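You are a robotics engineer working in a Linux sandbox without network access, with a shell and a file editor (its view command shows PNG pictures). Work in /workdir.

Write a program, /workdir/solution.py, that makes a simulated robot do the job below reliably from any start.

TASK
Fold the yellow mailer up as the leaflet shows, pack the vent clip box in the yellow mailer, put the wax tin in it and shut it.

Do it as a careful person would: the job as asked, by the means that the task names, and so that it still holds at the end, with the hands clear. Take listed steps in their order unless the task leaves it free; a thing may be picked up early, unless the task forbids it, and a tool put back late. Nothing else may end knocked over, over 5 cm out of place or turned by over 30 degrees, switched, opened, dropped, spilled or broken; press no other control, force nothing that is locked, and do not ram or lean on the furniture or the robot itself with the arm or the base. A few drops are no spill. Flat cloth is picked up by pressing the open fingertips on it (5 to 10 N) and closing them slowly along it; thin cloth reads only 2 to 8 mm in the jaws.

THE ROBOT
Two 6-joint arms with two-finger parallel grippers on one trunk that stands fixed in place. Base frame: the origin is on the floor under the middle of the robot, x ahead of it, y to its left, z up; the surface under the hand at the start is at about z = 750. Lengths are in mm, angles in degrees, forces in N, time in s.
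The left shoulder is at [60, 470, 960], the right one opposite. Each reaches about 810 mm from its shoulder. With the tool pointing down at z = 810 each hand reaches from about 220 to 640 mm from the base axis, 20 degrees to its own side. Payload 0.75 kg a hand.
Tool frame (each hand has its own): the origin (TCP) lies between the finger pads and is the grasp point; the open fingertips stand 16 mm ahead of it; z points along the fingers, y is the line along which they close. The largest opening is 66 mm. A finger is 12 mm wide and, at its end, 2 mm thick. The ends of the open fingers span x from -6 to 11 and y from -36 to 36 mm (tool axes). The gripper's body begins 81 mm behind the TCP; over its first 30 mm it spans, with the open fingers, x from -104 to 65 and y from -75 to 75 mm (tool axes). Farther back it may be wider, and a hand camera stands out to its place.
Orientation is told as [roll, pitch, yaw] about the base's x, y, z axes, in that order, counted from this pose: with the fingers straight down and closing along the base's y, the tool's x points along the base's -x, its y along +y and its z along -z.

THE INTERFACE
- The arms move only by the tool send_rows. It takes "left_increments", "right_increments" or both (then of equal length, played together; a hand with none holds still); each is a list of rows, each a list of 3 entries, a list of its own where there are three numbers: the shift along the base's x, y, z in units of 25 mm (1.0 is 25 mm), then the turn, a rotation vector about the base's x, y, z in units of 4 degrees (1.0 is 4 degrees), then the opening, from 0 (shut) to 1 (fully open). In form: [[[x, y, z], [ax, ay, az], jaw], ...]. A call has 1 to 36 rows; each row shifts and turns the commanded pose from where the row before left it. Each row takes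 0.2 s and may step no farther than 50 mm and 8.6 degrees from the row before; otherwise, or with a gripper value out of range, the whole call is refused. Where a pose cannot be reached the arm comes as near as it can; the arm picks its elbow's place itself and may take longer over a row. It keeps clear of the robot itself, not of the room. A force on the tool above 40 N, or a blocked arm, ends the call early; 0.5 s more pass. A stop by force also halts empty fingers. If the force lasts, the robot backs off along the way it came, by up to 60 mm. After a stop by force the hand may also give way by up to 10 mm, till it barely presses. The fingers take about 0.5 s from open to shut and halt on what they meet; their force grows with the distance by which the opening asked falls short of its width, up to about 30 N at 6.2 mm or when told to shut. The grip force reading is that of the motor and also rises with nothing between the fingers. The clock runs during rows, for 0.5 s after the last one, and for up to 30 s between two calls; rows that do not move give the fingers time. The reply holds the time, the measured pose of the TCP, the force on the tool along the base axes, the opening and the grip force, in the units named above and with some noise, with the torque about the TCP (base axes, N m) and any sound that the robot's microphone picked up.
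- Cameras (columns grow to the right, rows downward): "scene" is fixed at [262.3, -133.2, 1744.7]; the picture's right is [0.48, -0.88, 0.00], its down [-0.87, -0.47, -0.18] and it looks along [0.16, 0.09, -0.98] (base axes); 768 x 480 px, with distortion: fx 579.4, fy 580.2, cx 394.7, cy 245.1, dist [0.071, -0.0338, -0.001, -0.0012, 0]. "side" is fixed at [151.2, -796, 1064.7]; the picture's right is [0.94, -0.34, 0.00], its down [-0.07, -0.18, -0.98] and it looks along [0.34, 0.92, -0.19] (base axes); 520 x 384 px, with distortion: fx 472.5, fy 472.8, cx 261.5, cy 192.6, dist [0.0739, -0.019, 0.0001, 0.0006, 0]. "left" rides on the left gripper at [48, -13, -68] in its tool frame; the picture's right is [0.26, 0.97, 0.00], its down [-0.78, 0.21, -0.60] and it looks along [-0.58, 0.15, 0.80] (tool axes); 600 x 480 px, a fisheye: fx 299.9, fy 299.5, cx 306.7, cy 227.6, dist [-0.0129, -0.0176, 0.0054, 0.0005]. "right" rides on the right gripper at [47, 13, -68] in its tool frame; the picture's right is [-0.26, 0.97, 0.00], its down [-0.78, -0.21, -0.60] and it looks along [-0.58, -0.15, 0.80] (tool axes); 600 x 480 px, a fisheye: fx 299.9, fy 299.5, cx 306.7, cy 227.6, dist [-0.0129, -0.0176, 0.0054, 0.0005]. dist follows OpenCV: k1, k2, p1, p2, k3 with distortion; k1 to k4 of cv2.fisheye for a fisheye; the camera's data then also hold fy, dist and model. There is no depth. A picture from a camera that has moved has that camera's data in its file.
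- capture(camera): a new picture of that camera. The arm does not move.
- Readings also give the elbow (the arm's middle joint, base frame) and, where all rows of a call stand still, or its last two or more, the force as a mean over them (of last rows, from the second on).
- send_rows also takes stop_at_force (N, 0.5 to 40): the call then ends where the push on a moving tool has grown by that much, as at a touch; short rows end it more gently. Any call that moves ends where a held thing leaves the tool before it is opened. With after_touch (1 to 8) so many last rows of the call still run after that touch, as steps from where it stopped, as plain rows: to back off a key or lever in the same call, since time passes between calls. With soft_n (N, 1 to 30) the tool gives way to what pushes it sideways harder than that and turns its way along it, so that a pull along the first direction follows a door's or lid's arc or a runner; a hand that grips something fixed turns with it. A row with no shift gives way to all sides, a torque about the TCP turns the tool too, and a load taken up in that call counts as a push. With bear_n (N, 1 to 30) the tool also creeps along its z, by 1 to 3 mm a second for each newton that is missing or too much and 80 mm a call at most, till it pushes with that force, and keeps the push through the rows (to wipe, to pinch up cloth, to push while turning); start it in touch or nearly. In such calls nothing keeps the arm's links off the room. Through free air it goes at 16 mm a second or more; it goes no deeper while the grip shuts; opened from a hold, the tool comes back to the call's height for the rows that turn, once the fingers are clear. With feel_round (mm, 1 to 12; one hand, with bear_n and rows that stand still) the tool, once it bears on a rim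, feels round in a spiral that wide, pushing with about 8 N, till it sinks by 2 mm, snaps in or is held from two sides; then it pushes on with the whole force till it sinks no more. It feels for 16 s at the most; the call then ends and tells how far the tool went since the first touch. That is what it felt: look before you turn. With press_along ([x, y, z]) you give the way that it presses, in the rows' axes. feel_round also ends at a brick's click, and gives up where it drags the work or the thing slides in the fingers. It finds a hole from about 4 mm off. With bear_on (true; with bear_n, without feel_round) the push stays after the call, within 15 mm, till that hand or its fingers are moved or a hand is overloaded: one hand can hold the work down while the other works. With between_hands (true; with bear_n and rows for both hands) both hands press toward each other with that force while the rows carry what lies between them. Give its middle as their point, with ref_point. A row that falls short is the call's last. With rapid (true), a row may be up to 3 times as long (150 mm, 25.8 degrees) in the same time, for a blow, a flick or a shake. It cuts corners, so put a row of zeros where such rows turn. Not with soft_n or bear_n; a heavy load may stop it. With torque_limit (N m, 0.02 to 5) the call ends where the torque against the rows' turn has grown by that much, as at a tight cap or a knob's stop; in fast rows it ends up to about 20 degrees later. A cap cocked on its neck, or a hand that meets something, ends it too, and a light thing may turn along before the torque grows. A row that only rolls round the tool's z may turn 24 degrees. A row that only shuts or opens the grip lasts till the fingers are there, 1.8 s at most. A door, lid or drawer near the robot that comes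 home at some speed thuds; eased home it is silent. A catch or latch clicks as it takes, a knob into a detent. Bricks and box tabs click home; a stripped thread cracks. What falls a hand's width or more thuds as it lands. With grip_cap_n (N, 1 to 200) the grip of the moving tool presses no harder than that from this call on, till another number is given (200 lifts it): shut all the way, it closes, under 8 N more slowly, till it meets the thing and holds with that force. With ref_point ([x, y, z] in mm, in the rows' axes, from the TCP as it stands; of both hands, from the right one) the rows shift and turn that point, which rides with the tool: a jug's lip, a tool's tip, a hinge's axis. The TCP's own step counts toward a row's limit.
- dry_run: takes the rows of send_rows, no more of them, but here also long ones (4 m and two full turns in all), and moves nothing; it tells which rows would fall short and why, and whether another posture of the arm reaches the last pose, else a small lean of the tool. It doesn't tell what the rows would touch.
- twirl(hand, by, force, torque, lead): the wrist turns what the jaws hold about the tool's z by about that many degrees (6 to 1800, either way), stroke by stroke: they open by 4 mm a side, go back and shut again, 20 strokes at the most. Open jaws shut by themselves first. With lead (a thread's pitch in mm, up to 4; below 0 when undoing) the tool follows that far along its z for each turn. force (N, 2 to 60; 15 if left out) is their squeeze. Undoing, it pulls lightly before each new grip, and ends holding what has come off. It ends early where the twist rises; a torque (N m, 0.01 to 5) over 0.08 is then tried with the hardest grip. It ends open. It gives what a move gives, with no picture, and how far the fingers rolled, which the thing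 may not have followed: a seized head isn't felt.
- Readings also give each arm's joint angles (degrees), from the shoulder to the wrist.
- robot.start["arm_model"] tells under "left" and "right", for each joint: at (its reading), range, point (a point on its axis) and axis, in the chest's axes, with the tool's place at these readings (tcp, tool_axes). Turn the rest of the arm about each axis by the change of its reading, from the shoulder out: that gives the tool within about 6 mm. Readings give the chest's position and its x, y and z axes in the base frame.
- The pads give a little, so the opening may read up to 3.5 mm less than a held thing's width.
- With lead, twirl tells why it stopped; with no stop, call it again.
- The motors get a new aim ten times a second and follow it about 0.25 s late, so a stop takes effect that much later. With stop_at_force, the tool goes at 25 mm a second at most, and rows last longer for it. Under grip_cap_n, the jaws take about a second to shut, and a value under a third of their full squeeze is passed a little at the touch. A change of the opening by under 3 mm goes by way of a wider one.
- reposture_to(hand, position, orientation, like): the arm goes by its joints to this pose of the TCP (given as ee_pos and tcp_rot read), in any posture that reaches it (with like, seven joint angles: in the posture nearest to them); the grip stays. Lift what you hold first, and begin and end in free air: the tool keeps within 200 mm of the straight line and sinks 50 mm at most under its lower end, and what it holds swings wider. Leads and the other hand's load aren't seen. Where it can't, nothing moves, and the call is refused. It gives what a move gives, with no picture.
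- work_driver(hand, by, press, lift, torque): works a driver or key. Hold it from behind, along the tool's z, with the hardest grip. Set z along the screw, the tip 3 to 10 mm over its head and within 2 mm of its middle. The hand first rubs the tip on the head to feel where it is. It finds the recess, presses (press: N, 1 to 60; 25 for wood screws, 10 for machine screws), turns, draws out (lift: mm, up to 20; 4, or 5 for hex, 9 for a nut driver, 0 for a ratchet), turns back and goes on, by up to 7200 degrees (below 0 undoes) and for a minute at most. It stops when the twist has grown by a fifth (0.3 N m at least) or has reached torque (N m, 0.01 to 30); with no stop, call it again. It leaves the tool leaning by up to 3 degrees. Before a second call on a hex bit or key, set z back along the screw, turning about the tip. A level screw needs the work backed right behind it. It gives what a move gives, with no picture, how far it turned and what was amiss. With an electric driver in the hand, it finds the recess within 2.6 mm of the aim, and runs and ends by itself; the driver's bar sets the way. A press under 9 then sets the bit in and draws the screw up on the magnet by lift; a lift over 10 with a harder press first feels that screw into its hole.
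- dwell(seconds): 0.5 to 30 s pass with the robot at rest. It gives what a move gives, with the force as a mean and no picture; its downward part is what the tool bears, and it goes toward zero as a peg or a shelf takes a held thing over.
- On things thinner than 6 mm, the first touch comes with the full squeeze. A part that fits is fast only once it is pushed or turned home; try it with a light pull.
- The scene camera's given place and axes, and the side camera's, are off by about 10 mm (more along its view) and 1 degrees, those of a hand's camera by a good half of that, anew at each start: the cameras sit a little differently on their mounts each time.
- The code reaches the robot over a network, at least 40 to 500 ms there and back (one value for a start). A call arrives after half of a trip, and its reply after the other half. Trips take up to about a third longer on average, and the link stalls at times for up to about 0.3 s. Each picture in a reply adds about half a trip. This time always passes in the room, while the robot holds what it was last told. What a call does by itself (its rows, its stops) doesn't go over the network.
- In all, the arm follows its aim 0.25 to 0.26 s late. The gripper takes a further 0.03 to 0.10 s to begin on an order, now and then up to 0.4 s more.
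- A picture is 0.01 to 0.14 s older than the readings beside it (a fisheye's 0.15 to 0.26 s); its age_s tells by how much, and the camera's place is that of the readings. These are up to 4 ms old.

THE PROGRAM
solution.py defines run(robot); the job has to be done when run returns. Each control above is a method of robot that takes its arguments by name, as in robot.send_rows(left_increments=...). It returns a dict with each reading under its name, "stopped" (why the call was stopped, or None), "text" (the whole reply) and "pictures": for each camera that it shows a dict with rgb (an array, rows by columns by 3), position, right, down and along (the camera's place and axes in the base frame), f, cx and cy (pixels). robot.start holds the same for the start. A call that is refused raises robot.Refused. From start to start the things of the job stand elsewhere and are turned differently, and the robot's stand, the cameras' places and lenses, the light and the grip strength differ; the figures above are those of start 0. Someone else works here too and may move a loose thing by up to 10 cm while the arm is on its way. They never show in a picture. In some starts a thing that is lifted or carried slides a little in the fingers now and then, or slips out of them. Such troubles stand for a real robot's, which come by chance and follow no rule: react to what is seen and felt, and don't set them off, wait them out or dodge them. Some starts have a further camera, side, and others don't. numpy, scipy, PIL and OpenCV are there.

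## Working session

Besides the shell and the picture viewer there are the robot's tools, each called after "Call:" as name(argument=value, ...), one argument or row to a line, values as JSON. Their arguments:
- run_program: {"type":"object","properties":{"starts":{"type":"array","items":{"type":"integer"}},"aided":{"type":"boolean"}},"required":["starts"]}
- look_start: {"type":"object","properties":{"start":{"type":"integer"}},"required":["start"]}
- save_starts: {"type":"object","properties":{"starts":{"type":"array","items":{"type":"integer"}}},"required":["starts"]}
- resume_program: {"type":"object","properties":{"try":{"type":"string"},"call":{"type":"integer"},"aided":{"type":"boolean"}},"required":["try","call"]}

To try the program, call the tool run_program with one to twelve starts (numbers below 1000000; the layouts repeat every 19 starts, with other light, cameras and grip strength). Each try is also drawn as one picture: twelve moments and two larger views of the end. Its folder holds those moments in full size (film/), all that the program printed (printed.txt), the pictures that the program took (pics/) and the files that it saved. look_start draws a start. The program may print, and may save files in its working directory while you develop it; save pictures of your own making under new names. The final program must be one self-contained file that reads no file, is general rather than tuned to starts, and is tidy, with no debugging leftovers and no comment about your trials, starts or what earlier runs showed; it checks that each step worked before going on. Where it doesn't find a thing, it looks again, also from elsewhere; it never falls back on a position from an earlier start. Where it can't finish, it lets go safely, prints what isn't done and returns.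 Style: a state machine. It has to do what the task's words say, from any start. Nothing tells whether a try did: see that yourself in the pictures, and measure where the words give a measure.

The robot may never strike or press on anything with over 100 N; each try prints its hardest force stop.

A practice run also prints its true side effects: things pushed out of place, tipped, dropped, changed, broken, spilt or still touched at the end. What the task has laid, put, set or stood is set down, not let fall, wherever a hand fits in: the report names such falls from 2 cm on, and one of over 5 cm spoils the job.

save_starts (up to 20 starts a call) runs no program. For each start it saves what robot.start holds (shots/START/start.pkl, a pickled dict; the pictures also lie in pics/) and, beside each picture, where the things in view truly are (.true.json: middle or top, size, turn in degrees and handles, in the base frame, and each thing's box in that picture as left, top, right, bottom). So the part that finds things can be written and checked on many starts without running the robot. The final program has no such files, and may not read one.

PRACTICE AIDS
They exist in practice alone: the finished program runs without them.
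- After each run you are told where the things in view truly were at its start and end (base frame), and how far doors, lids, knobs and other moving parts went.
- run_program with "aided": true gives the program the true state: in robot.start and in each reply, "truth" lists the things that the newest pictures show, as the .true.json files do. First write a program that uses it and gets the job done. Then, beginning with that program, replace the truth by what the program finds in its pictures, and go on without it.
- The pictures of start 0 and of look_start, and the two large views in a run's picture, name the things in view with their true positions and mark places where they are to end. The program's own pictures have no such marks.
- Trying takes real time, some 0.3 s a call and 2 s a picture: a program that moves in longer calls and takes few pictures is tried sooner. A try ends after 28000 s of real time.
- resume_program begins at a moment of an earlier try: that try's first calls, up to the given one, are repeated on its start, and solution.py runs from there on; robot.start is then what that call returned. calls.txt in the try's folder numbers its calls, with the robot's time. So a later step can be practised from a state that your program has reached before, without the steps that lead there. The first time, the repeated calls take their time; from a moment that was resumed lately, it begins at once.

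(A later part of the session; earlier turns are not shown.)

```bash
cd /workdir && cat prog/72_folds.py
```

```text
# ---------------------------------------------------------------- the folding moves

CREASE_TIME = 7.0       # a crease that is held bent for this long springs back less
DOUBLED = (90, 82, 98)  # the three creases of a finished side


class Folder(Bench):
    """The hands' moves on the mailer. Each begins in free air beside it."""

    def press(self, arm, local, force):
        """Hold the card down with the fingertips, so that the force reads about this much."""
        self.holding[arm.hand] = 'press'
        self.body.send(self.path(arm).to(local, push=(0, 0, 16 - force), speed=5).wait(2))
        more = np.clip(force - arm.force[2], -8, 12)
        self.body.send(self.path(arm).to(push=(0, 0, 16 - force - more), rows=2).wait(1))
        self.note('press', more, arm.force[2])

    def pinch(self, arm, how):
        """Shut the fingers on the card that stands between them."""
        self.holding[arm.hand] = how
        self.body.send(self.path(arm).to(gap=0, rows=3).wait(2))
        if arm.width < 1.0:
            raise Trouble('the fingers missed the %s' % how)

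    def let_go(self, *arms, place=REST):
        """End the hands' holds on the mailer, and take them to rest."""
        paths = []
        for arm in arms:
            how, path = self.holding.pop(arm.hand, None), self.path(arm)
            if how:
                path.to(path.reached, push=NO_PUSH, rows=2)
            if how == 'press':
                path.by((0, 0, 15), speed=8).by((-10, -25, 60))
            elif how == 'side':
                path.to(gap=30, rows=2).to(astride(50, -89, 6), speed=12).to(astride(80, -91, 14), speed=12).by((-20, -70, 30))
            elif how == 'loose side':
                path.to(astride(26, out=4), gap=12, rows=2).to(astride(17, -79, 3), gap=40, rows=8)
                for stage in ROLL[:-3:-1]:
                    path.to(rolling(*stage), gap=stage[-1], speed=5)
                path.through([cupping(outer) for outer in (90, 75, 60, 50)], gap=56, speed=7).by((0, -50, 20))
            elif how:
                path.to(gap=30, rows=2).to(backed(path.here, 100 if how == 'lid' else 60), speed=15).by((-10, -90, 10))
            paths += [path] if how else []
        if paths:
            self.body.move(*paths)
        self.rest(*arms, place=place)

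    def back_off(self, arm):
        """Draw a hand that may be touching the card back along its fingers, and then out to its side."""
        path = self.path(arm)
        balls = hand_balls(arm, arm.width)
        if (card_distance(apply(inverse(self.frame) @ arm.tool, balls[:, :3]), self.angles) - balls[:, 3]).min() < 45:
            draw = -70 * path.here[:3, 2]
            if arm.tool[0, 3] < self.table.edge + 50:
                draw[0] = max(draw[0], 0)
            self.body.move(path.by(draw, speed=8).by((0, -70, 20), speed=15))

    def drag_blank(self):
        """Slide the blank under both hands to its working place."""
        body, hold = self.body, pressing(30, -110, 2, 31, 0)
        body.move(*(self.path(arm).swing(lifted(hold, 70), gap=FULL_GAP) for arm in self.arms))
        self.look()
        body.move(*(self.path(arm).to(lifted(hold, 70)).to(lifted(hold, 13)) for arm in self.arms), within=1.5)
        self.holding = dict.fromkeys(HANDS, 'press')
        body.send(*(self.path(arm).to(hold, push=(0, 0, -7), speed=4).wait(1) for arm in self.arms))
        way = [between(self.frame, self.home, t) @ inverse(self.frame) for t in np.linspace(0, 1, 7)[1:]]
        shifts = [(way[-1] @ arm.tool - arm.tool)[:3, 3] for arm in self.arms]
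        goals = [arm.tool[:3, 3] + shift * (1 + min(0.45, 6 / np.linalg.norm(shift))) for arm, shift in zip(self.arms, shifts)]
        body.send(*(Path(arm).through([step @ arm.aim for step in way], speed=9).wait(1) for arm in self.arms))
        for _ in range(3):
            misses = [(goal - arm.tool[:3, 3]) * (1, 1, 0) for arm, goal in zip(self.arms, goals)]
            if np.abs(misses).max() > 1.2:
                body.send(*(Path(arm).by(0.8 * miss, speed=3).wait(1) for arm, miss in zip(self.arms, misses)))
        self.see('dragged', a=self.left)
        self.frame = self.home
        self.let_go(*self.arms)

    def hook_front(self, depth):
        """Hook a finger under the front wall where it overhangs the table, and bend it up."""
        body, left, right, path = self.body, self.left, self.right, self.path
        v, hold = -35, pressing(12, -25, 2, 36, 10)
        body.move(path(left).swing(lifted(hold, 60), gap=50).to(lifted(hold, 12)),
                  path(right).swing(hooking((-109, v, 80), 12, 8), gap=FULL_GAP).to(hooking((-109, v, 20), 12, 8)), within=1.5)
        self.press(left, hold, 27)

        def hook(lean):
            z = max(-8, 4 - FULL_GAP * sin(lean))
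            way = path(right).to(hooking((-109, v, 3), lean - 1, 8), speed=6).to(hooking((-107, v, z), lean, 8), speed=4).wait(1)
            way.to(hooking((depth - 105, v, z + 1), lean + 2, 8), speed=2).wait(1)
            way.to(hooking((depth - 102, v, 2), lean + 4, 8), speed=3).to(hooking((depth - 98, v, 12), lean + 7, 10), speed=3)
            for angle, back, out in ((30, 25, 12), (45, 30, 14), (60, 28, 15), (80, 24, 15)):
                way.to(hooking(on_front(angle, 47, v), back, out), speed=5,
                       push=crease_force(angle, 0, 180, 55) * np.array((sin(angle), 0, cos(angle))))
            return way.wait(2)

        lean = next((lean for lean in (13, 11, 9) if body.reaches(hook(lean))), 7)
        self.note('lean', lean)
        self.expect({'front': 34})
        body.send(hook(lean))
        self.see('front up', a=right, y=33)
        body.move(path(right).to(hooking((-103, v, 34), 25, 15), push=NO_PUSH, speed=8).by((-5, -10, 60)))

    def crease_back(self):
        """Hold the back wall down and tip the floor up about their crease, then lay the floor down again."""
        body, left, right, path = self.body, self.left, self.right, self.path
        v, hold = -40, pressing(85, -35, 2, 38, 40)
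        over = path(left)
        if self.holding.pop('left', None):
            over.by((0, 0, 25), push=NO_PUSH, speed=8)
        else:
            over.swing(lifted(hold, 70))
        body.move(over.to(lifted(hold, 25), gap=20).to(lifted(hold, 10)),
                  path(right).swing(hooking((-106, v, 90), 14, 12), gap=FULL_GAP).to(hooking((-104, v, 18), 14, 12), speed=12),
                  within=1.5)
        self.press(left, hold, 29)

        def tilting(angle):
            share = min(1, angle / 30)
            point = np.array((-86, v, 18)) * (1 - share) + share * np.array((-71, v, 33))
            return hooking(apply(about((HALF_DEPTH, 0, 0), Y, angle), point), min(22 + angle, 30 - angle / 4), 12 + angle / 8)

        def riding(angle):
            return moved((76 - 76 * cos(angle), 0, 76 * sin(angle)), ON_FLAP)

        lift = path(right)
        for angle in range(0, 76, 5):
            lift.to(tilting(angle), push=np.array((sin(angle + 20), 0, cos(angle + 20))) * (1 + angle / 40), speed=8)
        self.expect({'back': 39})
        body.send(lift.wait(20))
        self.see('tilted', a=right, y=33)
        body.send(path(right).through([tilting(angle) for angle in (65, 55, 45)], push=NO_PUSH, speed=10).by((-15, 0, 45)))
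        del self.holding['left']
        body.move(path(right).to(hooking((-60, -130, 180), 15, 15)).swing(REST),
                  path(left).by((0, 0, 30), push=NO_PUSH, speed=6).by((30, -60, 60)).to(lifted(riding(42), 60), gap=62).to(riding(52)))
        body.send(path(left).through([riding(angle) for angle in np.linspace(47, 5, 8)], speed=8))
        self.press(left, ON_FLAP, 29)

    def hold_flap(self, arm, force):
        """Hold the mailer down by the flat side flap on this hand's side."""
        if arm.hand not in self.holding:
            self.body.move(self.path(arm).swing(moved((0, -30, 60), ON_FLAP), gap=62).to(lifted(ON_FLAP, 12)))
            self.press(arm, ON_FLAP, force)

    def bend_front(self, limit):
        """Bend the front wall well past upright, so that it springs back to about upright."""
        body, arm, path = self.body, self.right, self.path
        v, rest = 30, self.angles['front']
        start = on_front(max(rest - 12, 18), 61, v)
        body.move(path(arm).swing(hooking(start + (-3, -60, 85), 20, 10), gap=FULL_GAP).by((0, 60, -20)).to(hooking(start, 20, 10), speed=12))
        push = path(arm)
        for angle, r, back in ((30, 48, 25), (45, 46, 30), (60, 47, 28), (80, 50, 24), (100, 50, 20), (120, 50, 18), (limit, 50, 18)):
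            if angle > rest - 8:
                push.to(hooking(on_front(angle, r, v), back, 10), speed=6,
                        push=crease_force(angle, 30, 180, 52) * np.array((sin(angle), 0, cos(angle))))
        body.send(push.wait(2))
        self.see('front bent', a=arm, y=33)
        body.dwell(CREASE_TIME)
        self.expect({'front': 0.59 * limit})
        self.expect({'left front ear': -5, 'right front ear': -5}, 4)
        body.move(path(arm).through([hooking(on_front(angle, 50, v), 18, 10) for angle in (120, 100, 80, 70)], push=NO_PUSH, speed=12)
                  .by((0, 0, 50)).by((0, -110, 20)))

    def bend_back(self, limit):
        """Reach in behind the lid from the side and bend the back wall well past upright."""
        body, arm, path = self.body, self.right, self.path
        rest = self.angles['back']
        stages = [stage for stage in ((45, 146, -58, 70, 8, -40), (55, 140, -58, 68, 20, -38), (70, 110, -58, 62, 36, -35),
                                      (88, 70, -58, 52, 42, -30), (105, 54, -55, 42, 40, -22), (120, 52, -55, 35, 35, -10),
                                      (limit, 52, -55, 30, 30, 0)) if stage[0] > rest]
        entry = poking(on_back(rest, 148, -58, 28), 70, 5, -40)
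        beside = moved((0, -85, 0), entry)
        body.move(path(arm).swing(moved((-90, -40, 70), beside), gap=0).to(beside).to(entry, speed=15))
        push = path(arm)
        for angle, r, v, tilt, toward, roll in stages:
            push.to(poking(on_back(angle, r, v, 3), tilt, toward, roll), speed=6,
                    push=crease_force(angle, 40, 180, r) * np.array((-sin(angle), 0, cos(angle))))
        body.send(push.wait(2))
        self.see('back bent', a=arm)
        body.dwell(CREASE_TIME)
        self.expect({'back': 0.58 * limit})
        back = path(arm)
        for angle, tilt, toward in ((120, 35, 35), (100, 45, 40), (85, 50, 42), (72, 55, 42)):
            back.to(poking(on_back(angle, 52, -60, 3), tilt, toward, -20), push=NO_PUSH, speed=12)
        body.move(back.by((10, -100, 20)).by((-40, -50, 40)))

    def fold_ear(self, arm, wall):
        body, path = self.body, self.path
        ear, way, rest = 'right %s ear' % wall, (-1 if wall == 'front' else 1), self.angles[wall]

        def at(angle, e=32, off=2.5, flex=0):
            angles = {wall: rest + flex, ear: angle}
            return poking(behind(ear, angles, way * (HALF_DEPTH + 18), -EAR_HINGE - e, off), 52, 0), inward(ear, angles)

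        body.move(path(arm).swing(lifted(at(0, 75, 22)[0], 25), gap=0).to(at(0, 30, 22)[0], speed=12))
        push = path(arm)
        for angle in (-5, 20, 40, 60, 80, 100, 115, 130, 142):
            place, normal = at(angle, flex=8 * min(1, angle / 60))
            push.to(place, push=crease_force(max(angle, 0), 0, 53, 32) * normal, speed=6)
        name = '%s %s ear' % (arm.hand, wall)
        self.expect({name: 87}, 25, {name: 5})
        body.send(push.wait(2))
        self.see(wall + ' ear', a=arm)
        body.dwell(CREASE_TIME)
        body.move(path(arm).through([at(angle, flex=4)[0] for angle in (120, 100, 80)], push=NO_PUSH, speed=10).by((0, -75, 15)))

    def raise_flap(self, arm):
        """Tip the mailer up by its front wall, get under the flap on this hand's side and crease it, so that it stays up."""
        body, path, holder, pinch = self.body, self.path, self.other(arm), pinching(self.angles['front'])
        body.move(path(holder).swing(moved((0, -30, 0), backed(pinch, 85)), gap=30).to(backed(pinch, 38), speed=15),
                  path(arm).swing(moved((0, -50, 50), UNDER_FLAP), gap=0), within=1.5)
        body.move(path(holder).to(pinch, speed=10))
        self.pinch(holder, 'front wall')
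        body.move(path(arm).to(moved((0, -32, 0), UNDER_FLAP)), path(holder).to(lifted(pinch, 34), speed=6))
        self.see('lifted', a=arm)
        self.holding[arm.hand] = 'flap'
        self.expect(side_angles(arm.hand, 26, 6, 6), 10, side_angles(arm.hand, 2, 0, 0))
        body.move(path(arm).to(moved((0, -5, 0), UNDER_FLAP), speed=8).to(lifted(UNDER_FLAP, 12), speed=4))
        body.send(path(holder).to(pinch, speed=6).to(push=(0, 0, -6), rows=2).wait(1))
        self.see('under', a=arm)
        crease = path(arm)
        for stage in ROLL[:3]:
            crease.to(rolling(*stage), gap=stage[-1], speed=7)
        body.send(crease.wait(10))
        self.see('creased', a=arm)
        del self.holding[arm.hand]
        body.move(path(arm).through([rolling(*ROLL[1]), rolling(*ROLL[0]), BELOW_FLAP], gap=0, speed=10).by((0, -45, 0)))
        self.let_go(holder, arm)

    def clamp_ears(self, arm):
        """Pull both walls upright by the ears on this hand's side, and hold the mailer down by them."""
        body, path, angles = self.body, self.path, self.angles
        first = np.array([angles['front'], angles['back'], (angles[arm.hand + ' front ear'] + angles[arm.hand + ' back ear']) / 2])
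        place, gap = on_ears(*first)
        body.move(path(arm).swing(moved((0, -40, 60), place), gap=gap).to(lifted(place, 35)).to(lifted(place, 10), speed=12), within=1.5)
        self.holding[arm.hand] = 'ears'
        clamp = path(arm).to(place, speed=4).to(push=(0, 0, -6), rows=2)
        aim = np.array([89.0, 88.0, 104.0])
        for t in np.linspace(0.1, 1, 10):
            place, gap = on_ears(*first + (aim + (5, 5, 0) - first) * t)
            clamp.to(place, gap=gap, push=(0, 0, -6 - 6 * t))
        self.expect({'front': 86, 'back': 86}, 8)
        self.expect({arm.hand + ' front ear': 103, arm.hand + ' back ear': 103}, 8)
        for _ in range(4):
            place, gap = on_ears(*aim)
            body.send(clamp.wait(2).to(place, gap=gap, push=(0, 0, -9), rows=3).wait(2))
            self.see('clamped', a=arm)
            self.look()
            walls = np.array([self.angles['front'], self.angles['back']])
            if 80 < walls.min() and walls.max() < 88.5:       # past upright, a wall would stand in the side's way
                return
            aim[:2] += np.clip(85.5 - walls, -5, 3)
            clamp = path(arm)
        if walls.max() > 89.5:
            raise Trouble('the walls lean inward')

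    def hold_side(self, arm):
        """Take hold of a finished side."""
        self.body.move(self.path(arm).swing(moved((-20, -50, 30), astride(80, -91, 14)), gap=30).to(astride(80, -91, 14)), within=1.5)
        self.body.move(self.path(arm).to(astride(50, -89, 6), speed=12).to(astride(24), speed=10), within=1.5)
        self.pinch(arm, 'side')

    def get_under_flap(self, arm):
        """Tip the mailer up by its finished side, so that this hand can get under the other flap."""
        body, path, holder = self.body, self.path, self.other(arm)
        body.move(path(arm).swing(moved((0, -50, 50), UNDER_FLAP), gap=0), within=1.5)
        body.move(path(arm).to(moved((0, -32, 0), UNDER_FLAP)),
                  path(holder).to(lifted(about((0, -HALF_WIDTH - CARD / 2, 0), X, 11) @ astride(24), 8), speed=3))
        self.see('lifted', a=arm)
        self.holding[arm.hand] = 'flap'
        body.move(path(arm).to(UNDER_FLAP, speed=8))

    def bear_on_side(self, arm):
        grip = astride(24)
        self.body.send(self.path(arm).to(about(grip[:3, 3] + TIP * grip[:3, 2], X, -4) @ grip, speed=3).to(push=(0, 0, -7), rows=2).wait(1))

    def is_curled(self, hand):
        return self.angles[hand + ' top'] + self.angles[hand + ' inner'] > 70

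    def is_raised(self, hand):
        """Whether a finger can get under the end of this side's flap."""
        end = apply(panel_poses(self.angles)[hand + ' inner'], (0, 216 * SIDE[hand], 0))
        return end[2] > 30 or self.is_curled(hand)

    def roll_side(self, arm):
        """Stand the outer wall up, roll the inner one over the ears and press its tabs home."""
        body, path, hand = self.body, self.path, arm.hand
        if hand in self.holding:
            roll, stages = path(arm), ROLL
        elif self.is_curled(hand):
            body.move(path(arm).swing(moved((0, -50, 20), cupping(50)), gap=56), within=2)
            roll, stages = path(arm).through([cupping(outer) for outer in (50, 60, 75, 90)], speed=7), ROLL[-2:]
        else:
            body.move(path(arm).swing(moved((0, -55, 40), BELOW_FLAP), gap=0).to(moved((0, -32, 0), BELOW_FLAP)), within=2)
            roll, stages = path(arm).to(BELOW_FLAP, speed=8), ROLL
        for stage in stages:
            roll.to(rolling(*stage), gap=stage[-1], speed=7)
        self.expect(side_angles(hand, 46, 45, 62), 25, side_angles(hand, 10, 5, 5), side_angles(hand, *DOUBLED))
        body.send(roll.wait(1))
        self.see('90 72', hand, a=arm, y=-arm.side * 20)
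        self.holding[hand], body.heard = 'loose side', ''
        body.send(path(arm).to(astride(17, -79, 3), gap=40, speed=4).to(astride(26, out=4), gap=12, rows=8).wait(2))
        self.see('in', hand, a=arm)
        if self.seat_tabs(arm):
            self.holding[hand] = 'side'
            self.expect(side_angles(hand, *DOUBLED), 4)
            self.expect({hand + ' front ear': 90, hand + ' back ear': 90}, 2)
        else:
            self.note('no click')
            self.let_go(arm)

    def seat_tabs(self, arm):
        """Stroke down the doubled wall, then squeeze it and roll the hand, which draws the inner wall down."""
        body, path = self.body, self.path
        for _ in range(3):
            body.send(path(arm).to(gap=7).wait(2).to(astride(17, out=4), push=(0, 0, -8), rows=6).wait(1))
            self.see('stroked', a=arm)
            if arm.width < 7.8:
                break
            body.send(path(arm).to(gap=1).wait(2).to(astride(19, out=-5), rows=6).wait(2))
            self.see('rolled', a=arm)
            if 'click' in body.heard:
                return True
            body.send(path(arm).to(gap=12, push=NO_PUSH).wait(2).to(astride(27, out=4), rows=4))
        return False

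    def hold_lid(self, arm):
        if self.holding.get(arm.hand) != 'lid':
            hold = on_lid(self.angles['back'])
            self.body.move(self.path(arm).swing(moved((-10, -80, 10), backed(hold, 105)), gap=40).to(backed(hold, 100)), within=2)
            self.body.move(self.path(arm).to(hold, speed=15), within=1.5)
            self.pinch(arm, 'lid')
            upright = pose(on_lid(86)[:3, :3], on_lid(89)[:3, 3])
            self.body.send(self.path(arm).to(push=(0, 0, -8), rows=3).to(upright, push=(0, 0, -12), speed=4, rows=2).wait(1))

    def fold_wing(self, arm):
        body, path = self.body, self.path
        start = at_wing(0, 42, 10)
        body.move(path(arm).swing(moved((-10, -100, 15), start), gap=10).by((35, 30, 0)).to(moved((14, 0, 0), start), speed=12), within=2)
        fold = path(arm)
        for angle, toward, gap in ((0, 42, 10), (30, 35, 14), (60, 25, 33), (90, 14, 42), (120, 8, 36), (140, 6, 26), (156, 5, 12)):
            fold.to(at_wing(angle, toward, gap), gap=gap, speed=6)
        self.expect({arm.hand + ' wing': 93}, 25, {arm.hand + ' wing': 5})
        body.send(fold.wait(2))
        self.see('wing', a=arm)
        body.dwell(CREASE_TIME)
        back = path(arm)
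        for angle, toward, gap in ((140, 6, 28), (120, 8, 38), (90, 10, 46), (70, 10, 50)):
            back.to(at_wing(angle, toward, gap), gap=gap, speed=10)
        body.move(back.by((0, -70, 15)))

    def crease_tuck(self, arm):
        """From the hold on the lid: take the tuck and turn it about its crease."""
        body, path = self.body, self.path
        body.move(path(arm).to(push=NO_PUSH, rows=2).to(gap=14, rows=2).to(with_tuck(0, 0), speed=8), within=1.5)
        self.pinch(arm, 'tuck')
        self.expect({'tuck': 48})
        self.expect({'lid': 0}, 3)
        body.send(path(arm).to(push=(0, 0, -8), rows=3).wait(1).through([with_tuck(7, tuck) for tuck in (10, 25, 40, 55, 70, 85)], push=(2, 0, -10), speed=6).wait(2))
        self.see('tuck', a=arm)
        body.dwell(CREASE_TIME / 2)
        body.send(path(arm).through([with_tuck(5, tuck) for tuck in (70, 52)], push=(0, 0, -3), speed=8).to(gap=24, push=NO_PUSH, rows=3))
        del self.holding[arm.hand]
        body.move(path(arm).to(backed(with_tuck(5, 52), 55), speed=12).by((0, -110, 10)))

    def hold_box(self, arm):
        """Hold the mailer down by the upper edge of the side next to this hand."""
        self.body.move(self.path(arm).swing(moved((0, -40, 40), ON_SIDE), gap=56).to(lifted(ON_SIDE, 10)), within=1.5)
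        self.press(arm, ON_SIDE, 22)
        self.see('hold', a=arm)
        if self.path(arm).reached[2, 3] < ON_SIDE[2, 3] - 7:
            raise Trouble('the fingers missed the side')

    def enter_tuck(self, arm):
        """Squeeze the tuck toward the lid and bring both down, so that the tuck enters behind the front wall."""
        body, path, angles = self.body, self.path, self.angles
        first = np.array([angles['lid'] + (angles['back'] - 90) * 1.6, angles['tuck']])
        last = np.array([np.clip(first[0], 24, 46), 107 + 0.7 * (angles['front'] - 80)])
        place, gap = on_corner(*first, 12)
        near = moved(-8 * inward('tuck', {'back': 90, 'lid': first[0], 'tuck': first[1]}), place)
        body.move(path(arm).swing(moved((-20, -110, 45), near), gap=gap).to(moved((-6, 0, 36), near)).to(near, speed=12), within=1.5)
        self.holding[arm.hand] = 'press'
        self.expect({'lid': 57, 'tuck': 75})
        self.expect({'back': 90}, 3)
        fold = path(arm)
        for t in np.linspace(0, 1, 7):
            lid, tuck = first + (last - first) * (t ** 1.5, t)
            place, gap = on_corner(lid, tuck, np.clip((105 - lid - tuck) / 3, 0, 6))
            fold.to(place, gap=gap, push=(0, 0, -4 * min(1, 3 * t)), speed=3.5)
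            if t in (0.5, 1): body.send(fold.wait(1)); self.see('sq %.0f %.0f' % (lid, tuck), 'left', a=arm); fold = path(arm)
        for lid, tuck in [(lid, last[1]) for lid in np.linspace(last[0], 58, 4)[1:]] + [(66, last[1] - 3)]:
            place, gap = on_corner(lid, tuck)
            fold.to(place, gap=gap, push=(0, 0, -3), speed=4)
            if lid >= 58: body.send(fold.wait(1)); self.see('sq %.0f %.0f' % (lid, tuck), 'left', a=arm); fold = path(arm)
        body.send(fold.to(lid_hand(on_top(68), 20, -27.7), gap=54, rows=4).wait(1))
        self.see('sq open', a=arm)

    def press_lid(self, arm):
        """Press the lid home, and then the front wall against the tuck."""
        body, path = self.body, self.path
        if arm.hand not in self.holding:
            over = lid_hand(on_top(62), 12, -31.7)
            body.move(path(arm).swing(moved((0, -110, 40), over), gap=62).to(over), within=1.5)
            self.holding[arm.hand] = 'press'
        home = path(arm)
        for lid, lean in ((74, 12), (80, 10), (86, 10), (91, 12)):
            home.to(lid_hand(on_top(lid), lean, -31.7), gap=62, push=(0, 0, -3 - (lid - 60) / 4), speed=4)
        self.expect({'lid': 90, 'tuck': 88}, 25, {'lid': 60, 'tuck': 80})
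        self.expect({'back': 90}, 3)
        self.expect({'front': 86}, 6)
        body.send(home.wait(2))
        self.see('home', a=arm)
        body.send(path(arm).to(lid_hand(on_top(91), 19, -30.7), gap=60, speed=4).to(lid_hand(on_top(91), 19, -17.7), gap=34, rows=6).wait(2))
        self.see('squared', a=arm)
        body.dwell(CREASE_TIME)
        body.send(path(arm).to(lid_hand(on_top(91), 19, -24.7), gap=48, rows=3))
```

```bash
cd /workdir && cat prog/80_job.py; cat devwrap.py; cat x1.py; cat sm.py
```

```text
# ---------------------------------------------------------------- the job as a state machine

# The room on the table that the hands need round the mailer while they fold it.
HAND_ROOM = np.array(mirrored([(-130, 260), (-45, 360), (25, 360), (90, 265), (130, 200), (175, 150), (255, 100)]), float)
STEPS = {'survey': 'finding the mailer', 'make_room': 'making room', 'place_blank': 'placing the blank',
         'lift_front': 'creasing the front wall', 'lift_back': 'creasing the back wall',
         'stand_front': 'standing the front wall up', 'stand_back': 'standing the back wall up',
         'right_ears': 'folding the right ears', 'left_ears': 'folding the left ears',
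         'left_side': 'folding the left side', 'right_side': 'folding the right side',
         'pack_box': 'packing the vent clip box', 'pack_tin': 'packing the wax tin',
         'right_wing': 'folding the right wing', 'left_wing': 'folding the left wing',
         'fold_tuck': 'folding the tuck', 'shut_lid': 'shutting the lid', 'retire': 'taking the hands away'}


class Job(Packer):
    """Each state does a step, checks it and returns the next state, or itself for another try."""
    TRIES = 6

    def __init__(self, robot):
        super().__init__(robot)
        self.state, self.tries, self.upset = 'survey', Counter(), False

    def run(self):
        while self.state != 'done':
            self.tries[self.state] += 1
            if self.tries[self.state] > self.TRIES:
                return self.give_up()
            self.enter()
            try:
                if self.upset:
                    self.recover()
                self.state = getattr(self, self.state)()
            except Trouble as trouble:
                print('While %s: %s.' % (STEPS[self.state], trouble))
                self.upset = True
        print('The mailer is folded, packed and shut.')

    def enter(self): pass

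    def get_clear(self):
        """From wherever a step broke off: set down what is carried, let go and take the hands clear."""
        for arm in self.arms:
            arm.reset()
        if self.frame is None:
            return self.park()
        if self.carried:
            self.put_back()
        for arm in sorted(self.arms, key=lambda arm: self.holding.get(arm.hand) not in (None, 'loose side')):
            if arm.hand not in self.holding:
                self.back_off(arm)
            self.let_go(arm)

    def recover(self):
        self.get_clear()
        if self.frame is not None:
            self.slack.update({name: 25 for name in self.slack if name not in self.locked})
            self.look()
        self.upset = False

    def give_up(self):
        try:
            self.get_clear()
        except Trouble as trouble:
            print('While letting go: %s.' % trouble)
        names = list(STEPS)
        print('Not done: %s.' % ', '.join(STEPS[name] for name in names[names.index(self.state):]))

    def survey(self):
        self.calibrate()
        return 'make_room'

    def make_room(self):
        """Set the two things aside where the blank or the hands would run into them."""
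        table = self.table
        swept = [apply(between(self.frame, self.home, t), np.c_[BLANK, 0 * BLANK[:, 0]]) for t in np.linspace(0, 1, 12)]
        needed = table.covered(swept + [apply(self.home, np.c_[HAND_ROOM, 0 * HAND_ROOM[:, 0]])])
        places = {thing: self.find(thing) for thing in (BOX, TIN)}
        for thing, place in places.items():
            own = table.covered([apply(flat_pose(*place), np.c_[1.4 * thing.outline, 0 * thing.outline[:, 0]])])
            radius = np.linalg.norm(thing.outline, axis=1).max()
            if table.distance(needed)[tuple(table.cells(place))] < radius:
                room = np.minimum(table.distance(needed) - 10, table.distance(~table.bare & (own == 0)) - 12)
                spots = np.argwhere(room > radius - 6) * table.CELL + (WORKSPACE[0], WORKSPACE[2])
                if not len(spots):
                    raise Trouble('there is no room for the %s' % thing.name)
                best = apply(self.home, (205, 215 * np.sign(place[1]), 0))[:2]
                spot = spots[np.linalg.norm(spots - best, axis=1).argmin()]
                self.note('aside', thing.name, place, spot)
                self.move_aside(thing, place, spot)
                return 'make_room'
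        return 'place_blank'

    def misplaced(self):
        return (np.abs(flat_place(inverse(self.home) @ self.frame)) > (2.8, 12, 1.8)).any()

    def place_blank(self):
        self.drag_blank()
        self.look()
        return 'place_blank' if self.misplaced() else 'lift_front'

    def lift_front(self):
        self.hook_front(3 + 2 * self.tries['lift_front'])
        self.rest(self.right)
        self.look()
        if self.angles['front'] > 20:
            return 'lift_back'
        self.let_go(self.left)
        self.look()
        return 'place_blank' if self.misplaced() else 'lift_front'

    def lift_back(self):
        self.crease_back()
        self.look()
        if self.angles['back'] > 25:
            return 'stand_front'
        self.let_go(self.left)
        return 'lift_back'

    def stand_front(self):
        self.hold_flap(self.left, 29)
        self.bend_front(144 + 2 * self.tries['stand_front'])
        self.rest(self.right)
        self.look()
        return 'stand_back' if self.angles['front'] > 72 else 'stand_front'

    def stand_back(self):
        self.hold_flap(self.left, 29)
        self.bend_back(144 + 2 * self.tries['stand_back'])
        self.rest(self.right)
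        self.look()
        return 'right_ears' if self.angles['back'] > 70 else 'stand_back'

    def ears_in(self, arm):
        def standing_out():
            return [wall for wall in ('front', 'back') if self.angles['%s %s ear' % (arm.hand, wall)] < 76]

        self.hold_flap(self.other(arm), 23)
        if arm.hand in self.holding:
            self.let_go(arm)
        if standing_out():
            self.fold_ear(arm, standing_out()[0])
        self.rest(arm)
        self.look()
        return not standing_out()

    def right_ears(self):
        return 'left_ears' if self.ears_in(self.right) else 'right_ears'

    def left_ears(self):
        return 'left_side' if self.ears_in(self.left) else 'left_ears'

    def side_up(self, arm):
        """Whether this side stands doubled; it then holds its ears and both walls fast."""
        outer, top, inner = (self.angles[arm.hand + part] for part in (' outer', ' top', ' inner'))
        if abs(outer - 90) > 14 or top + inner < 150:
            return False
        fixed = {**side_angles(arm.hand, *DOUBLED), arm.hand + ' front ear': 90, arm.hand + ' back ear': 90}
        self.angles.update(fixed)
        self.slack = {name: slack for name, slack in self.slack.items() if name not in fixed}
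        self.slack.update(front=3, back=3)
        self.locked = ('front', 'back')
        return True

    def left_side(self):
        if self.side_up(self.left):
            return 'right_side'
        if self.holding:
            self.let_go(self.right)
            self.look()
        if not self.is_raised('left'):
            self.raise_flap(self.left)
            self.look()
            return 'left_side'
        self.clamp_ears(self.right)
        self.roll_side(self.left)
        self.let_go(*self.arms)
        self.expect({'right front ear': 85, 'right back ear': 85}, 8)
        self.expect({'front': 84, 'back': 82}, 8)
        self.look()
        return 'left_side'

    def right_side(self):
        if self.side_up(self.right):
            return 'pack_box'
        self.hold_side(self.left)
        if not self.is_raised('right'):
            self.get_under_flap(self.right)
        self.bear_on_side(self.left)
        self.roll_side(self.right)
        self.let_go(*self.arms)
        self.look()
        return 'right_side'

    def pack(self, thing):
        place = self.put_in(thing, self.find(thing))
        self.look()
        if place is None:
            return False
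        corners = apply(inverse(self.frame) @ flat_pose(*place), np.c_[thing.outline, 0 * thing.outline[:, 0]])
        self.note('packed', self.in_mailer(place))
        return corners[:, 0].min() > -39 and np.abs(corners[:, 1]).max() < 74

    def pack_box(self):
        return 'pack_tin' if self.pack(BOX) else 'pack_box'

    def pack_tin(self):
        return 'right_wing' if self.pack(TIN) else 'pack_tin'

    def wing_in(self, arm):
        name = arm.hand + ' wing'
        if self.angles[name] < 80:
            self.hold_lid(self.other(arm))
            self.look()
            self.fold_wing(arm)
            self.rest(arm)
            self.look()
        return self.angles[name] >= 80

    def right_wing(self):
        if not self.wing_in(self.right):
            return 'right_wing'
        self.let_go(self.left)
        self.look()
        return 'left_wing'

    def left_wing(self):
        return 'fold_tuck' if self.wing_in(self.left) else 'left_wing'

    def fold_tuck(self):
        if self.angles['tuck'] > 35:
            return 'shut_lid'
        self.hold_lid(self.right)
        self.crease_tuck(self.right)
        self.rest(self.right)
        self.look()
        return 'fold_tuck'

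    def shut_lid(self):
        lid = self.angles['lid'] + self.angles['back'] - 90
        if lid > 84 and self.angles['front'] > 84:
            return 'retire'
        self.hold_box(self.left)
        if lid < 68:
            self.enter_tuck(self.right)
        self.press_lid(self.right)
        self.let_go(*self.arms, place=LID_VIEW)
        self.look()
        return 'shut_lid'

    def retire(self):
        self.park()
        return 'done'


def run(robot):
    Job(robot).run()


# ---------------------------------------------------------------- dev wrapper
import pickle, base64, zlib, time, sys, types, traceback
_m=types.ModuleType('sol'); sys.modules['sol']=_m
def _reg():
    for n,c in list(globals().items()):
        if isinstance(c,type) and c.__module__ in('<run_path>','__main__','sol'): c.__module__='sol'; setattr(_m,n,c)
_logf=open('log.txt','w')
_print=print
def print(*a,**k): _print(*a,**k,file=_logf,flush=True)
np.set_printoptions(precision=1, suppress=True, linewidth=200)
#TRUTH
class Spy:
    def __init__(self, robot, calls=0, truth=None):
        self.r=robot; self.start=robot.start; self.Refused=robot.Refused; self.calls=calls; self.truth=truth or {}; self.log=[]; self.fresh={}; self.t=0; self.note(robot.start); self.pics=[]
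    def note(self,r):
        self.t=r.get('time',self.t)
        if r.get('pictures'): self.fresh={t['name']:t for t in r.get('truth') or []}; self.truth.update(self.fresh)
    def send_rows(self,**k):
        r=self.r.send_rows(**k); self.calls+=1; self.note(r)
        self.log.append((self.calls,k,{a:b for a,b in r.items() if a not in('pictures','text','truth')}))
        known=('time','left_','right_','chest','left joints','right joints','stops so far')
        for l in r['text'].split('\n'):
            if not l.startswith(known): print('   !',self.calls,l[:200])
        return r
    def capture(self,camera):
        r=self.r.capture(camera=camera); self.calls+=1; self.note(r); self.pics.append((self.calls,camera,dict(self.truth),self.fresh)); return r
    def dry_run(self,**k):
        r=self.r.dry_run(**k); self.calls+=1; return r
    def dwell(self,**k):
        r=self.r.dwell(**k); self.calls+=1; self.note(r); return r
    def state(self,n=1):
        fresh={}
        for p in self.pics[-n:]: fresh.update(p[3])
        if 'yellow mailer' not in self.truth: return None
        x,ang=truth_state(self.truth,fresh,True); return x,ang,{TNAME.get(n[14:]) for n in fresh}
def rl(v): return '['+' '.join('%.0f'%a for a in v)+']'
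class Dev(Job):
    off=None; n=0
    def enter(s):
        spy=s.body.robot; s.n+=1; _reg(); s.body.robot=None; c=s.carried
        s.carried=c and (c[0].name,)+c[1:]
        pickle.dump((spy.calls,s,spy.truth),open('state_%d.pkl'%s.n,'wb')); s.body.robot=spy; s.carried=c
        print('==',s.n,s.state,'call',spy.calls,'t%.0f'%spy.t)
        pickle.dump(REC,open('rec.pkl','wb'))
        if s.state in STOP or s.n>=LIMIT[0]: raise SystemExit
    def note(s,*w): print('  ',*w)
    def true_frame(s,x):
        if s.off is None: s.off=s.frame@inverse(flat_pose(*x[:3])); print('   off',s.frame[:2,3]-x[:2],'edge %.0f'%s.table.edge,'blank',rl(x[:3]))
        return s.off@flat_pose(*x[:3])
    def calibrate(s):
        Job.calibrate(s); st=s.body.robot.state()
        if st: s.true_frame(st[0])
    def seen(s,fit):
        spy=s.body.robot; st=spy.state(3); F,A=fit.state(fit.x)
        REC.append(dict(kind='look',call=spy.calls,state=s.state,cameras=[v.camera for v in fit.views],frame=s.frame,angles=dict(s.angles),slack=dict(s.slack),x=fit.x,truth=st and (s.true_frame(st[0]),st[1],st[2])))
        o='   look%d %.2f/%d %s'%(spy.calls,fit.share,fit.count,rl(flat_place(inverse(s.home)@F)))
        if st:
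            e=flat_place(inverse(s.true_frame(st[0]))@F); o+=' e'+rl(e) if np.abs(e).max()>1.5 else ''
            o+=' TILT'+rl(st[0][3:]) if np.abs(st[0][3:]).max()>2 else ''
        for n in CREASES:
            t=st[1].get(n,0) if st else A[n]; big=abs(A[n]-t)>(4 if n in st[2] else 999) if st else False
            if s.slack.get(n,0)>6 and not(n[-3:] in('top','ner','ter') and abs(A[n]-90)<12) or big or (n in('front','back') and s.slack.get(n,0)>3): o+=' %s %.0f'%(SHORT[n],A[n])+('(%.0f%s)'%(t,'' if n in st[2] else '?') if big else '')
        print(o)
    def spotted(s,thing,place,camera):
        spy=s.body.robot; t=spy.fresh.get(thing.name); o='   spot%d %s %s %s %.2f'%(spy.calls,thing.name[-3:],camera,None if place is None else rl(place),thing.score); tp=None
        if t and s.off is not None:
            tp=flat_place(s.off@flat_pose(*t['centre'][:2],t['yaw'])); o+=' true'+rl(np.r_[tp[:2],t['centre'][2],(tp[2]+90)%180-90])
        arm=s.body.arms.get(camera); REC.append(dict(kind='spot',call=spy.calls,thing=thing.name,cam=camera,camera=arm.camera if arm else s.scene,mount=arm and arm.mount,width=arm and arm.width,true=tp,place=place)); print(o)
    def see(s,label,*cams,a=None,y=0):
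        spy=s.body.robot; o='   %-9s %s F%s w%.1f'%(label,rl(apply(inverse(s.frame)@a.tool,(FINGER_X,y,TIP))),rl(a.force),a.width)
        if spy.truth:
            for c in (cams if PICS else ())+('scene',): s.body.picture(c)
            x,ang,fr=spy.state(); e=flat_place(inverse(s.frame)@s.true_frame(x)); o+=' @%d'%spy.calls+(' M'+rl(e) if np.abs(e).max()>2 else '')
            o+=' TILT'+rl(x[3:]) if np.abs(x[3:]).max()>2 else ''
            o+=''.join(' %s%s %.0f'%(SHORT[n],'' if n in fr else '?',ang.get(n,0)) for n in CREASES if n in fr and abs(ang.get(n,0)-s.angles[n])>4 or n in ALSO.get(label.split()[0],'').replace('$',a.hand).split(','))
        print(o)
REC=[]
ALSO=dict.fromkeys(('in','stroked','rolled','90'),'front,back,$ top'); ALSO['squared']='front,back,lid'; ALSO['sq']='lid,tuck'
def run(robot):
    _reg()
    if BLOB:
        calls,job,truth=pickle.loads(zlib.decompress(base64.b64decode(BLOB[min(BLOB,key=lambda t:abs(t-robot.start['time']))]))); job.body.robot=Spy(robot,calls,truth); job.tries[job.state]-=1; job.n-=1
        if job.carried: job.carried=(BOX if job.carried[0]==BOX.name else TIN,)+job.carried[1:]
    else: job=Dev(Spy(robot))
    LIMIT[0]+=job.n
    send=Body.send
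    def logged(self,*paths,free=False):
        n=max(len(p.steps) for p in paths)
        if job.frame is not None:
            rec=dict(kind='path',call=self.robot.calls+1,label=job.state,free=free,frame=job.frame,angles=dict(job.angles),q={h:a.q for h,a in self.arms.items()},steps={h:[(a.aim,a.gap)]*n for h,a in self.arms.items()},moving=[p.arm.hand for p in paths])
            for p in paths: p.wait(n-len(p.steps)); rec['steps'][p.arm.hand]=[x[:2] for x in p.steps]
            REC.append(rec)
        send(self,*paths,free=free)
    Body.send=logged
    try: job.run()
    except SystemExit: pass
    except Exception: print(traceback.format_exc())
    print('end t%.0f'%job.body.robot.t); pickle.dump(REC,open('rec.pkl','wb')); pickle.dump(job.body.robot.log,open('moves.pkl','wb'))
def _seat(s,arm):
    c=s.body.robot.start['truth']; x=[t['centre'][0] for t in c if t['name']=='yellow mailer'][0]
    if s.tries[s.state]==1 and round(x) in (378,381): return False
    return Job.seat_tabs(s,arm)
Dev.seat_tabs=_seat
# sm.py run [-a]: condensed logs
import sys,glob,re
for r in sorted(glob.glob('/workdir/runs/%s*'%sys.argv[1])):
    if len(sys.argv)>2 and sys.argv[2][0]!='-' and not any(r.endswith('start'+a) for a in sys.argv[2].split(',')): continue
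    print('##',r[14:]); o=''
    for l in open(r+'/log.txt'):
        l=l.strip()
        if l.startswith('=='):
            w=l.split(); o+='\n%s.%s@%s'%(w[1],w[2],w[4]); continue
        if l.startswith('look'):
            m=re.match(r'look\d+ (\S+)/(\d+) (\[.*?\])(.*)',l); rest=m.group(4)
            o+=' |'+(' q'+m.group(1) if float(m.group(1))<.65 else '')+m.group(3)+rest; continue
        if l.startswith('spot'):
            m=re.match(r'spot\d+ (\w+) (\w+) (None|\[.*?\]) (\S+)( true\[(.*)\])?',l)
            if m.group(3)=='None' or not m.group(5): o+=' '+l[4:]
            else:
                a=list(map(float,m.group(3)[1:-1].split())); b=list(map(float,m.group(6).split()))
                if max(abs(a[0]-b[0]),abs(a[1]-b[1]))>(6 if m.group(2)=='scene' else 3) or float(m.group(4))<.74 or m.group(1)=='box' and abs((a[2]-b[3]+90)%180-90)>5: o+=' '+l[4:]
            continue
        if l.startswith(('press','calib','ahead','click True','dragged')) or 'left the tool' in l and not re.search('pack|room',o.split('\n')[-1]): continue
        if 'heard: click' in l: o+=' click'; continue
        m=re.match(r'([\w ]+?) +(\[.*?\]) F\[(.*?)\] w(\S+)( @\d+)?(.*)',l)
        if m:
            f=max(abs(float(x)) for x in m.group(3).split()); rest=m.group(6)
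            if m.group(1) in('held','put','lifted','under','tilted','clamped','front ear','back ear','front up') and f<25 and 'M[' not in rest and '-a' not in sys.argv: continue
            if m.group(1) in('lifted','tilted','front up') and '-a' not in sys.argv: continue
            if m.group(1) in('90 72','in','stroked','12 118','58 118','72 112','tuck','under','front bent','back bent','wing','home') and f<30 and '-a' not in sys.argv: continue
            o+=' <%s>%s%s'%(m.group(1),' F%.0f'%f if f>=25 else '',rest); continue
        o+=' '+l
    print(o[1:] if '-a' in sys.argv else re.sub(r'(\d+)\.(\w{1,2})\w*?_(\w)\w*@',r'\1\2\3@',o[1:]).replace('\n',' ; '))
```

```bash
cd /workdir && cp -r prog prog_060 && cat ed.py && grep -n '.\{121,\}' prog/*.py | cut -c1-220; which pyflakes flake8 pycodestyle; python3 -c "import pyflakes" 
```

```text
def sub(f,*pairs):
    s=open('/workdir/prog/'+f).read()
    for a,b in zip(pairs[::2],pairs[1::2]):
        assert a in s,(f,a); s=s.replace(a,b)
    open('/workdir/prog/'+f,'w').write(s)
def between(f,a,b,new):
    s=open('/workdir/prog/'+f).read(); i=s.index(a); j=s.index(b,i) if b else len(s)
    open('/workdir/prog/'+f,'w').write(s[:i]+new+s[j:])
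prog/45_track.py:114:        return edges[good], (middle + normal * offset[:, None])[good], normal[good], (known[:, steps].min(1) > 0.5).sum()
prog/45_track.py:182:            drawn = top_view(view.lens, view.camera, view.draw(*SKIN.shape(*self.state(x)), zoom=1), window, TABLE + 30, cell)
prog/45_track.py:185:                best, self.x = score, np.r_[box[0] + (at[1] - 20) * cell + 140, box[2] + (at[0] - 20) * cell + 240, x[2:]]
prog/47_things.py:82:            if len(steps) and self.bare[steps[-1] + 14:80, column].all() and not blank[steps[-1] + 6:steps[-1] + 18, column].any():
prog/60_poses.py:136:    return panel_poses({'back': 88, 'lid': lid, 'tuck': tuck})['tuck'] @ inverse(panel_poses({'back': 88})['tuck']) @ upright
prog/72_folds.py:37:                path.to(gap=30, rows=2).to(astride(50, -89, 6), speed=12).to(astride(80, -91, 14), speed=12).by((-20, -70, 30))
prog/72_folds.py:70:        goals = [arm.tool[:3, 3] + shift * (1 + min(0.45, 6 / np.linalg.norm(shift))) for arm, shift in zip(self.arms, shifts)]
prog/72_folds.py:85:                  path(right).swing(hooking((-109, v, 80), 12, 8), gap=FULL_GAP).to(hooking((-109, v, 20), 12, 8)), within=1.5)
prog/72_folds.py:90:            way = path(right).to(hooking((-109, v, 3), lean - 1, 8), speed=6).to(hooking((-107, v, z), lean, 8), speed=4).wait(1)
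prog/72_folds.py:92:            way.to(hooking((depth - 102, v, 2), lean + 4, 8), speed=3).to(hooking((depth - 98, v, 12), lean + 7, 10), speed=3)
prog/72_folds.py:115:                  path(right).swing(hooking((-106, v, 90), 14, 12), gap=FULL_GAP).to(hooking((-104, v, 18), 14, 12), speed=12),
prog/72_folds.py:122:            return hooking(apply(about((HALF_DEPTH, 0, 0), Y, angle), point), min(22 + angle, 30 - angle / 4), 12 + angle / 8)
prog/72_folds.py:133:        body.send(path(right).through([tilting(angle) for angle in (65, 55, 45)], push=NO_PUSH, speed=10).by((-15, 0, 45)))
prog/72_folds.py:136:                  path(left).by((0, 0, 30), push=NO_PUSH, speed=6).by((30, -60, 60)).to(lifted(riding(42), 60), gap=62).to(riding(52)))
prog/72_folds.py:151:        body.move(path(arm).swing(hooking(start + (-3, -60, 85), 20, 10), gap=FULL_GAP).by((0, 60, -20)).to(hooking(start, 20, 10), speed=12))
prog/72_folds.py:153:        for angle, r, back in ((30, 48, 25), (45, 46, 30), (60, 47, 28), (80, 50, 24), (100, 50, 20), (120, 50, 18), (limit, 50, 18)):
prog/72_folds.py:162:        body.move(path(arm).through([hooking(on_front(angle, 50, v), 18, 10) for angle in (120, 100, 80, 70)], push=NO_PUSH, speed=12)
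prog/72_folds.py:169:        stages = [stage for stage in ((45, 146, -58, 70, 8, -40), (55, 140, -58, 68, 20, -38), (70, 110, -58, 62, 36, -35),
prog/72_folds.py:170:                                      (88, 70, -58, 52, 42, -30), (105, 54, -55, 42, 40, -22), (120, 52, -55, 35, 35, -10),
prog/72_folds.py:206:        body.move(path(arm).through([at(angle, flex=4)[0] for angle in (120, 100, 80)], push=NO_PUSH, speed=10).by((0, -75, 15)))
prog/72_folds.py:209:        """Tip the mailer up by its front wall, get under the flap on this hand's side and crease it, so that it stays up."""
prog/72_folds.py:228:        body.move(path(arm).through([rolling(*ROLL[1]), rolling(*ROLL[0]), BELOW_FLAP], gap=0, speed=10).by((0, -45, 0)))
prog/72_folds.py:234:        first = np.array([angles['front'], angles['back'], (angles[arm.hand + ' front ear'] + angles[arm.hand + ' back ear']) / 2])
prog/72_folds.py:236:        body.move(path(arm).swing(moved((0, -40, 60), place), gap=gap).to(lifted(place, 35)).to(lifted(place, 10), speed=12), within=1.5)
prog/72_folds.py:260:        self.body.move(self.path(arm).swing(moved((-20, -50, 30), astride(80, -91, 14)), gap=30).to(astride(80, -91, 14)), within=1.5)
prog/72_folds.py:276:        self.body.send(self.path(arm).to(about(grip[:3, 3] + TIP * grip[:3, 2], X, -4) @ grip, speed=3).to(push=(0, 0, -7), rows=2).wait(1))
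prog/72_folds.py:295:            body.move(path(arm).swing(moved((0, -55, 40), BELOW_FLAP), gap=0).to(moved((0, -32, 0), BELOW_FLAP)), within=2)
prog/72_folds.py:331:            self.body.move(self.path(arm).swing(moved((-10, -80, 10), backed(hold, 105)), gap=40).to(backed(hold, 100)), within=2)
prog/72_folds.py:335:            self.body.send(self.path(arm).to(push=(0, 0, -8), rows=3).to(upright, push=(0, 0, -12), speed=4, rows=2).wait(1))
prog/72_folds.py:340:        body.move(path(arm).swing(moved((-10, -100, 15), start), gap=10).by((35, 30, 0)).to(moved((14, 0, 0), start), speed=12), within=2)
prog/72_folds.py:342:        for angle, toward, gap in ((0, 42, 10), (30, 35, 14), (60, 25, 33), (90, 14, 42), (120, 8, 36), (140, 6, 26), (156, 5, 12)):
prog/72_folds.py:360:        body.send(path(arm).to(push=(0, 0, -8), rows=3).wait(1).through([with_tuck(7, tuck) for tuck in (10, 25, 40, 55, 70, 85)], push=(2, 0, -10), speed=6).wait(2))
prog/72_folds.py:363:        body.send(path(arm).through([with_tuck(5, tuck) for tuck in (70, 52)], push=(0, 0, -3), speed=8).to(gap=24, push=NO_PUSH, rows=3))
prog/72_folds.py:382:        body.move(path(arm).swing(moved((-20, -110, 45), near), gap=gap).to(moved((-6, 0, 36), near)).to(near, speed=12), within=1.5)
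prog/72_folds.py:391:            if t in (0.5, 1): body.send(fold.wait(1)); self.see('sq %.0f %.0f' % (lid, tuck), 'left', a=arm); fold = path(arm)
prog/72_folds.py:395:            if lid >= 58: body.send(fold.wait(1)); self.see('sq %.0f %.0f' % (lid, tuck), 'left', a=arm); fold = path(arm)
prog/72_folds.py:414:        body.send(path(arm).to(lid_hand(on_top(91), 19, -30.7), gap=60, speed=4).to(lid_hand(on_top(91), 19, -17.7), gap=34, rows=6).wait(2))
prog/80_job.py:6:HAND_ROOM = np.array(mirrored([(-130, 260), (-45, 360), (25, 360), (90, 265), (130, 200), (175, 150), (255, 100)]), float)which: no pyflakes in (/usr/local/sbin:/usr/local/bin:/usr/sbin:/usr/bin:/sbin:/bin)
which: no flake8 in (/usr/local/sbin:/usr/local/bin:/usr/sbin:/usr/bin:/sbin:/bin)
which: no pycodestyle in (/usr/local/sbin:/usr/local/bin:/usr/sbin:/usr/bin:/sbin:/bin)
Traceback (most recent call last):
  File "<string>", line 1, in <module>
    import pyflakes
ModuleNotFoundError: No module named 'pyflakes'
```

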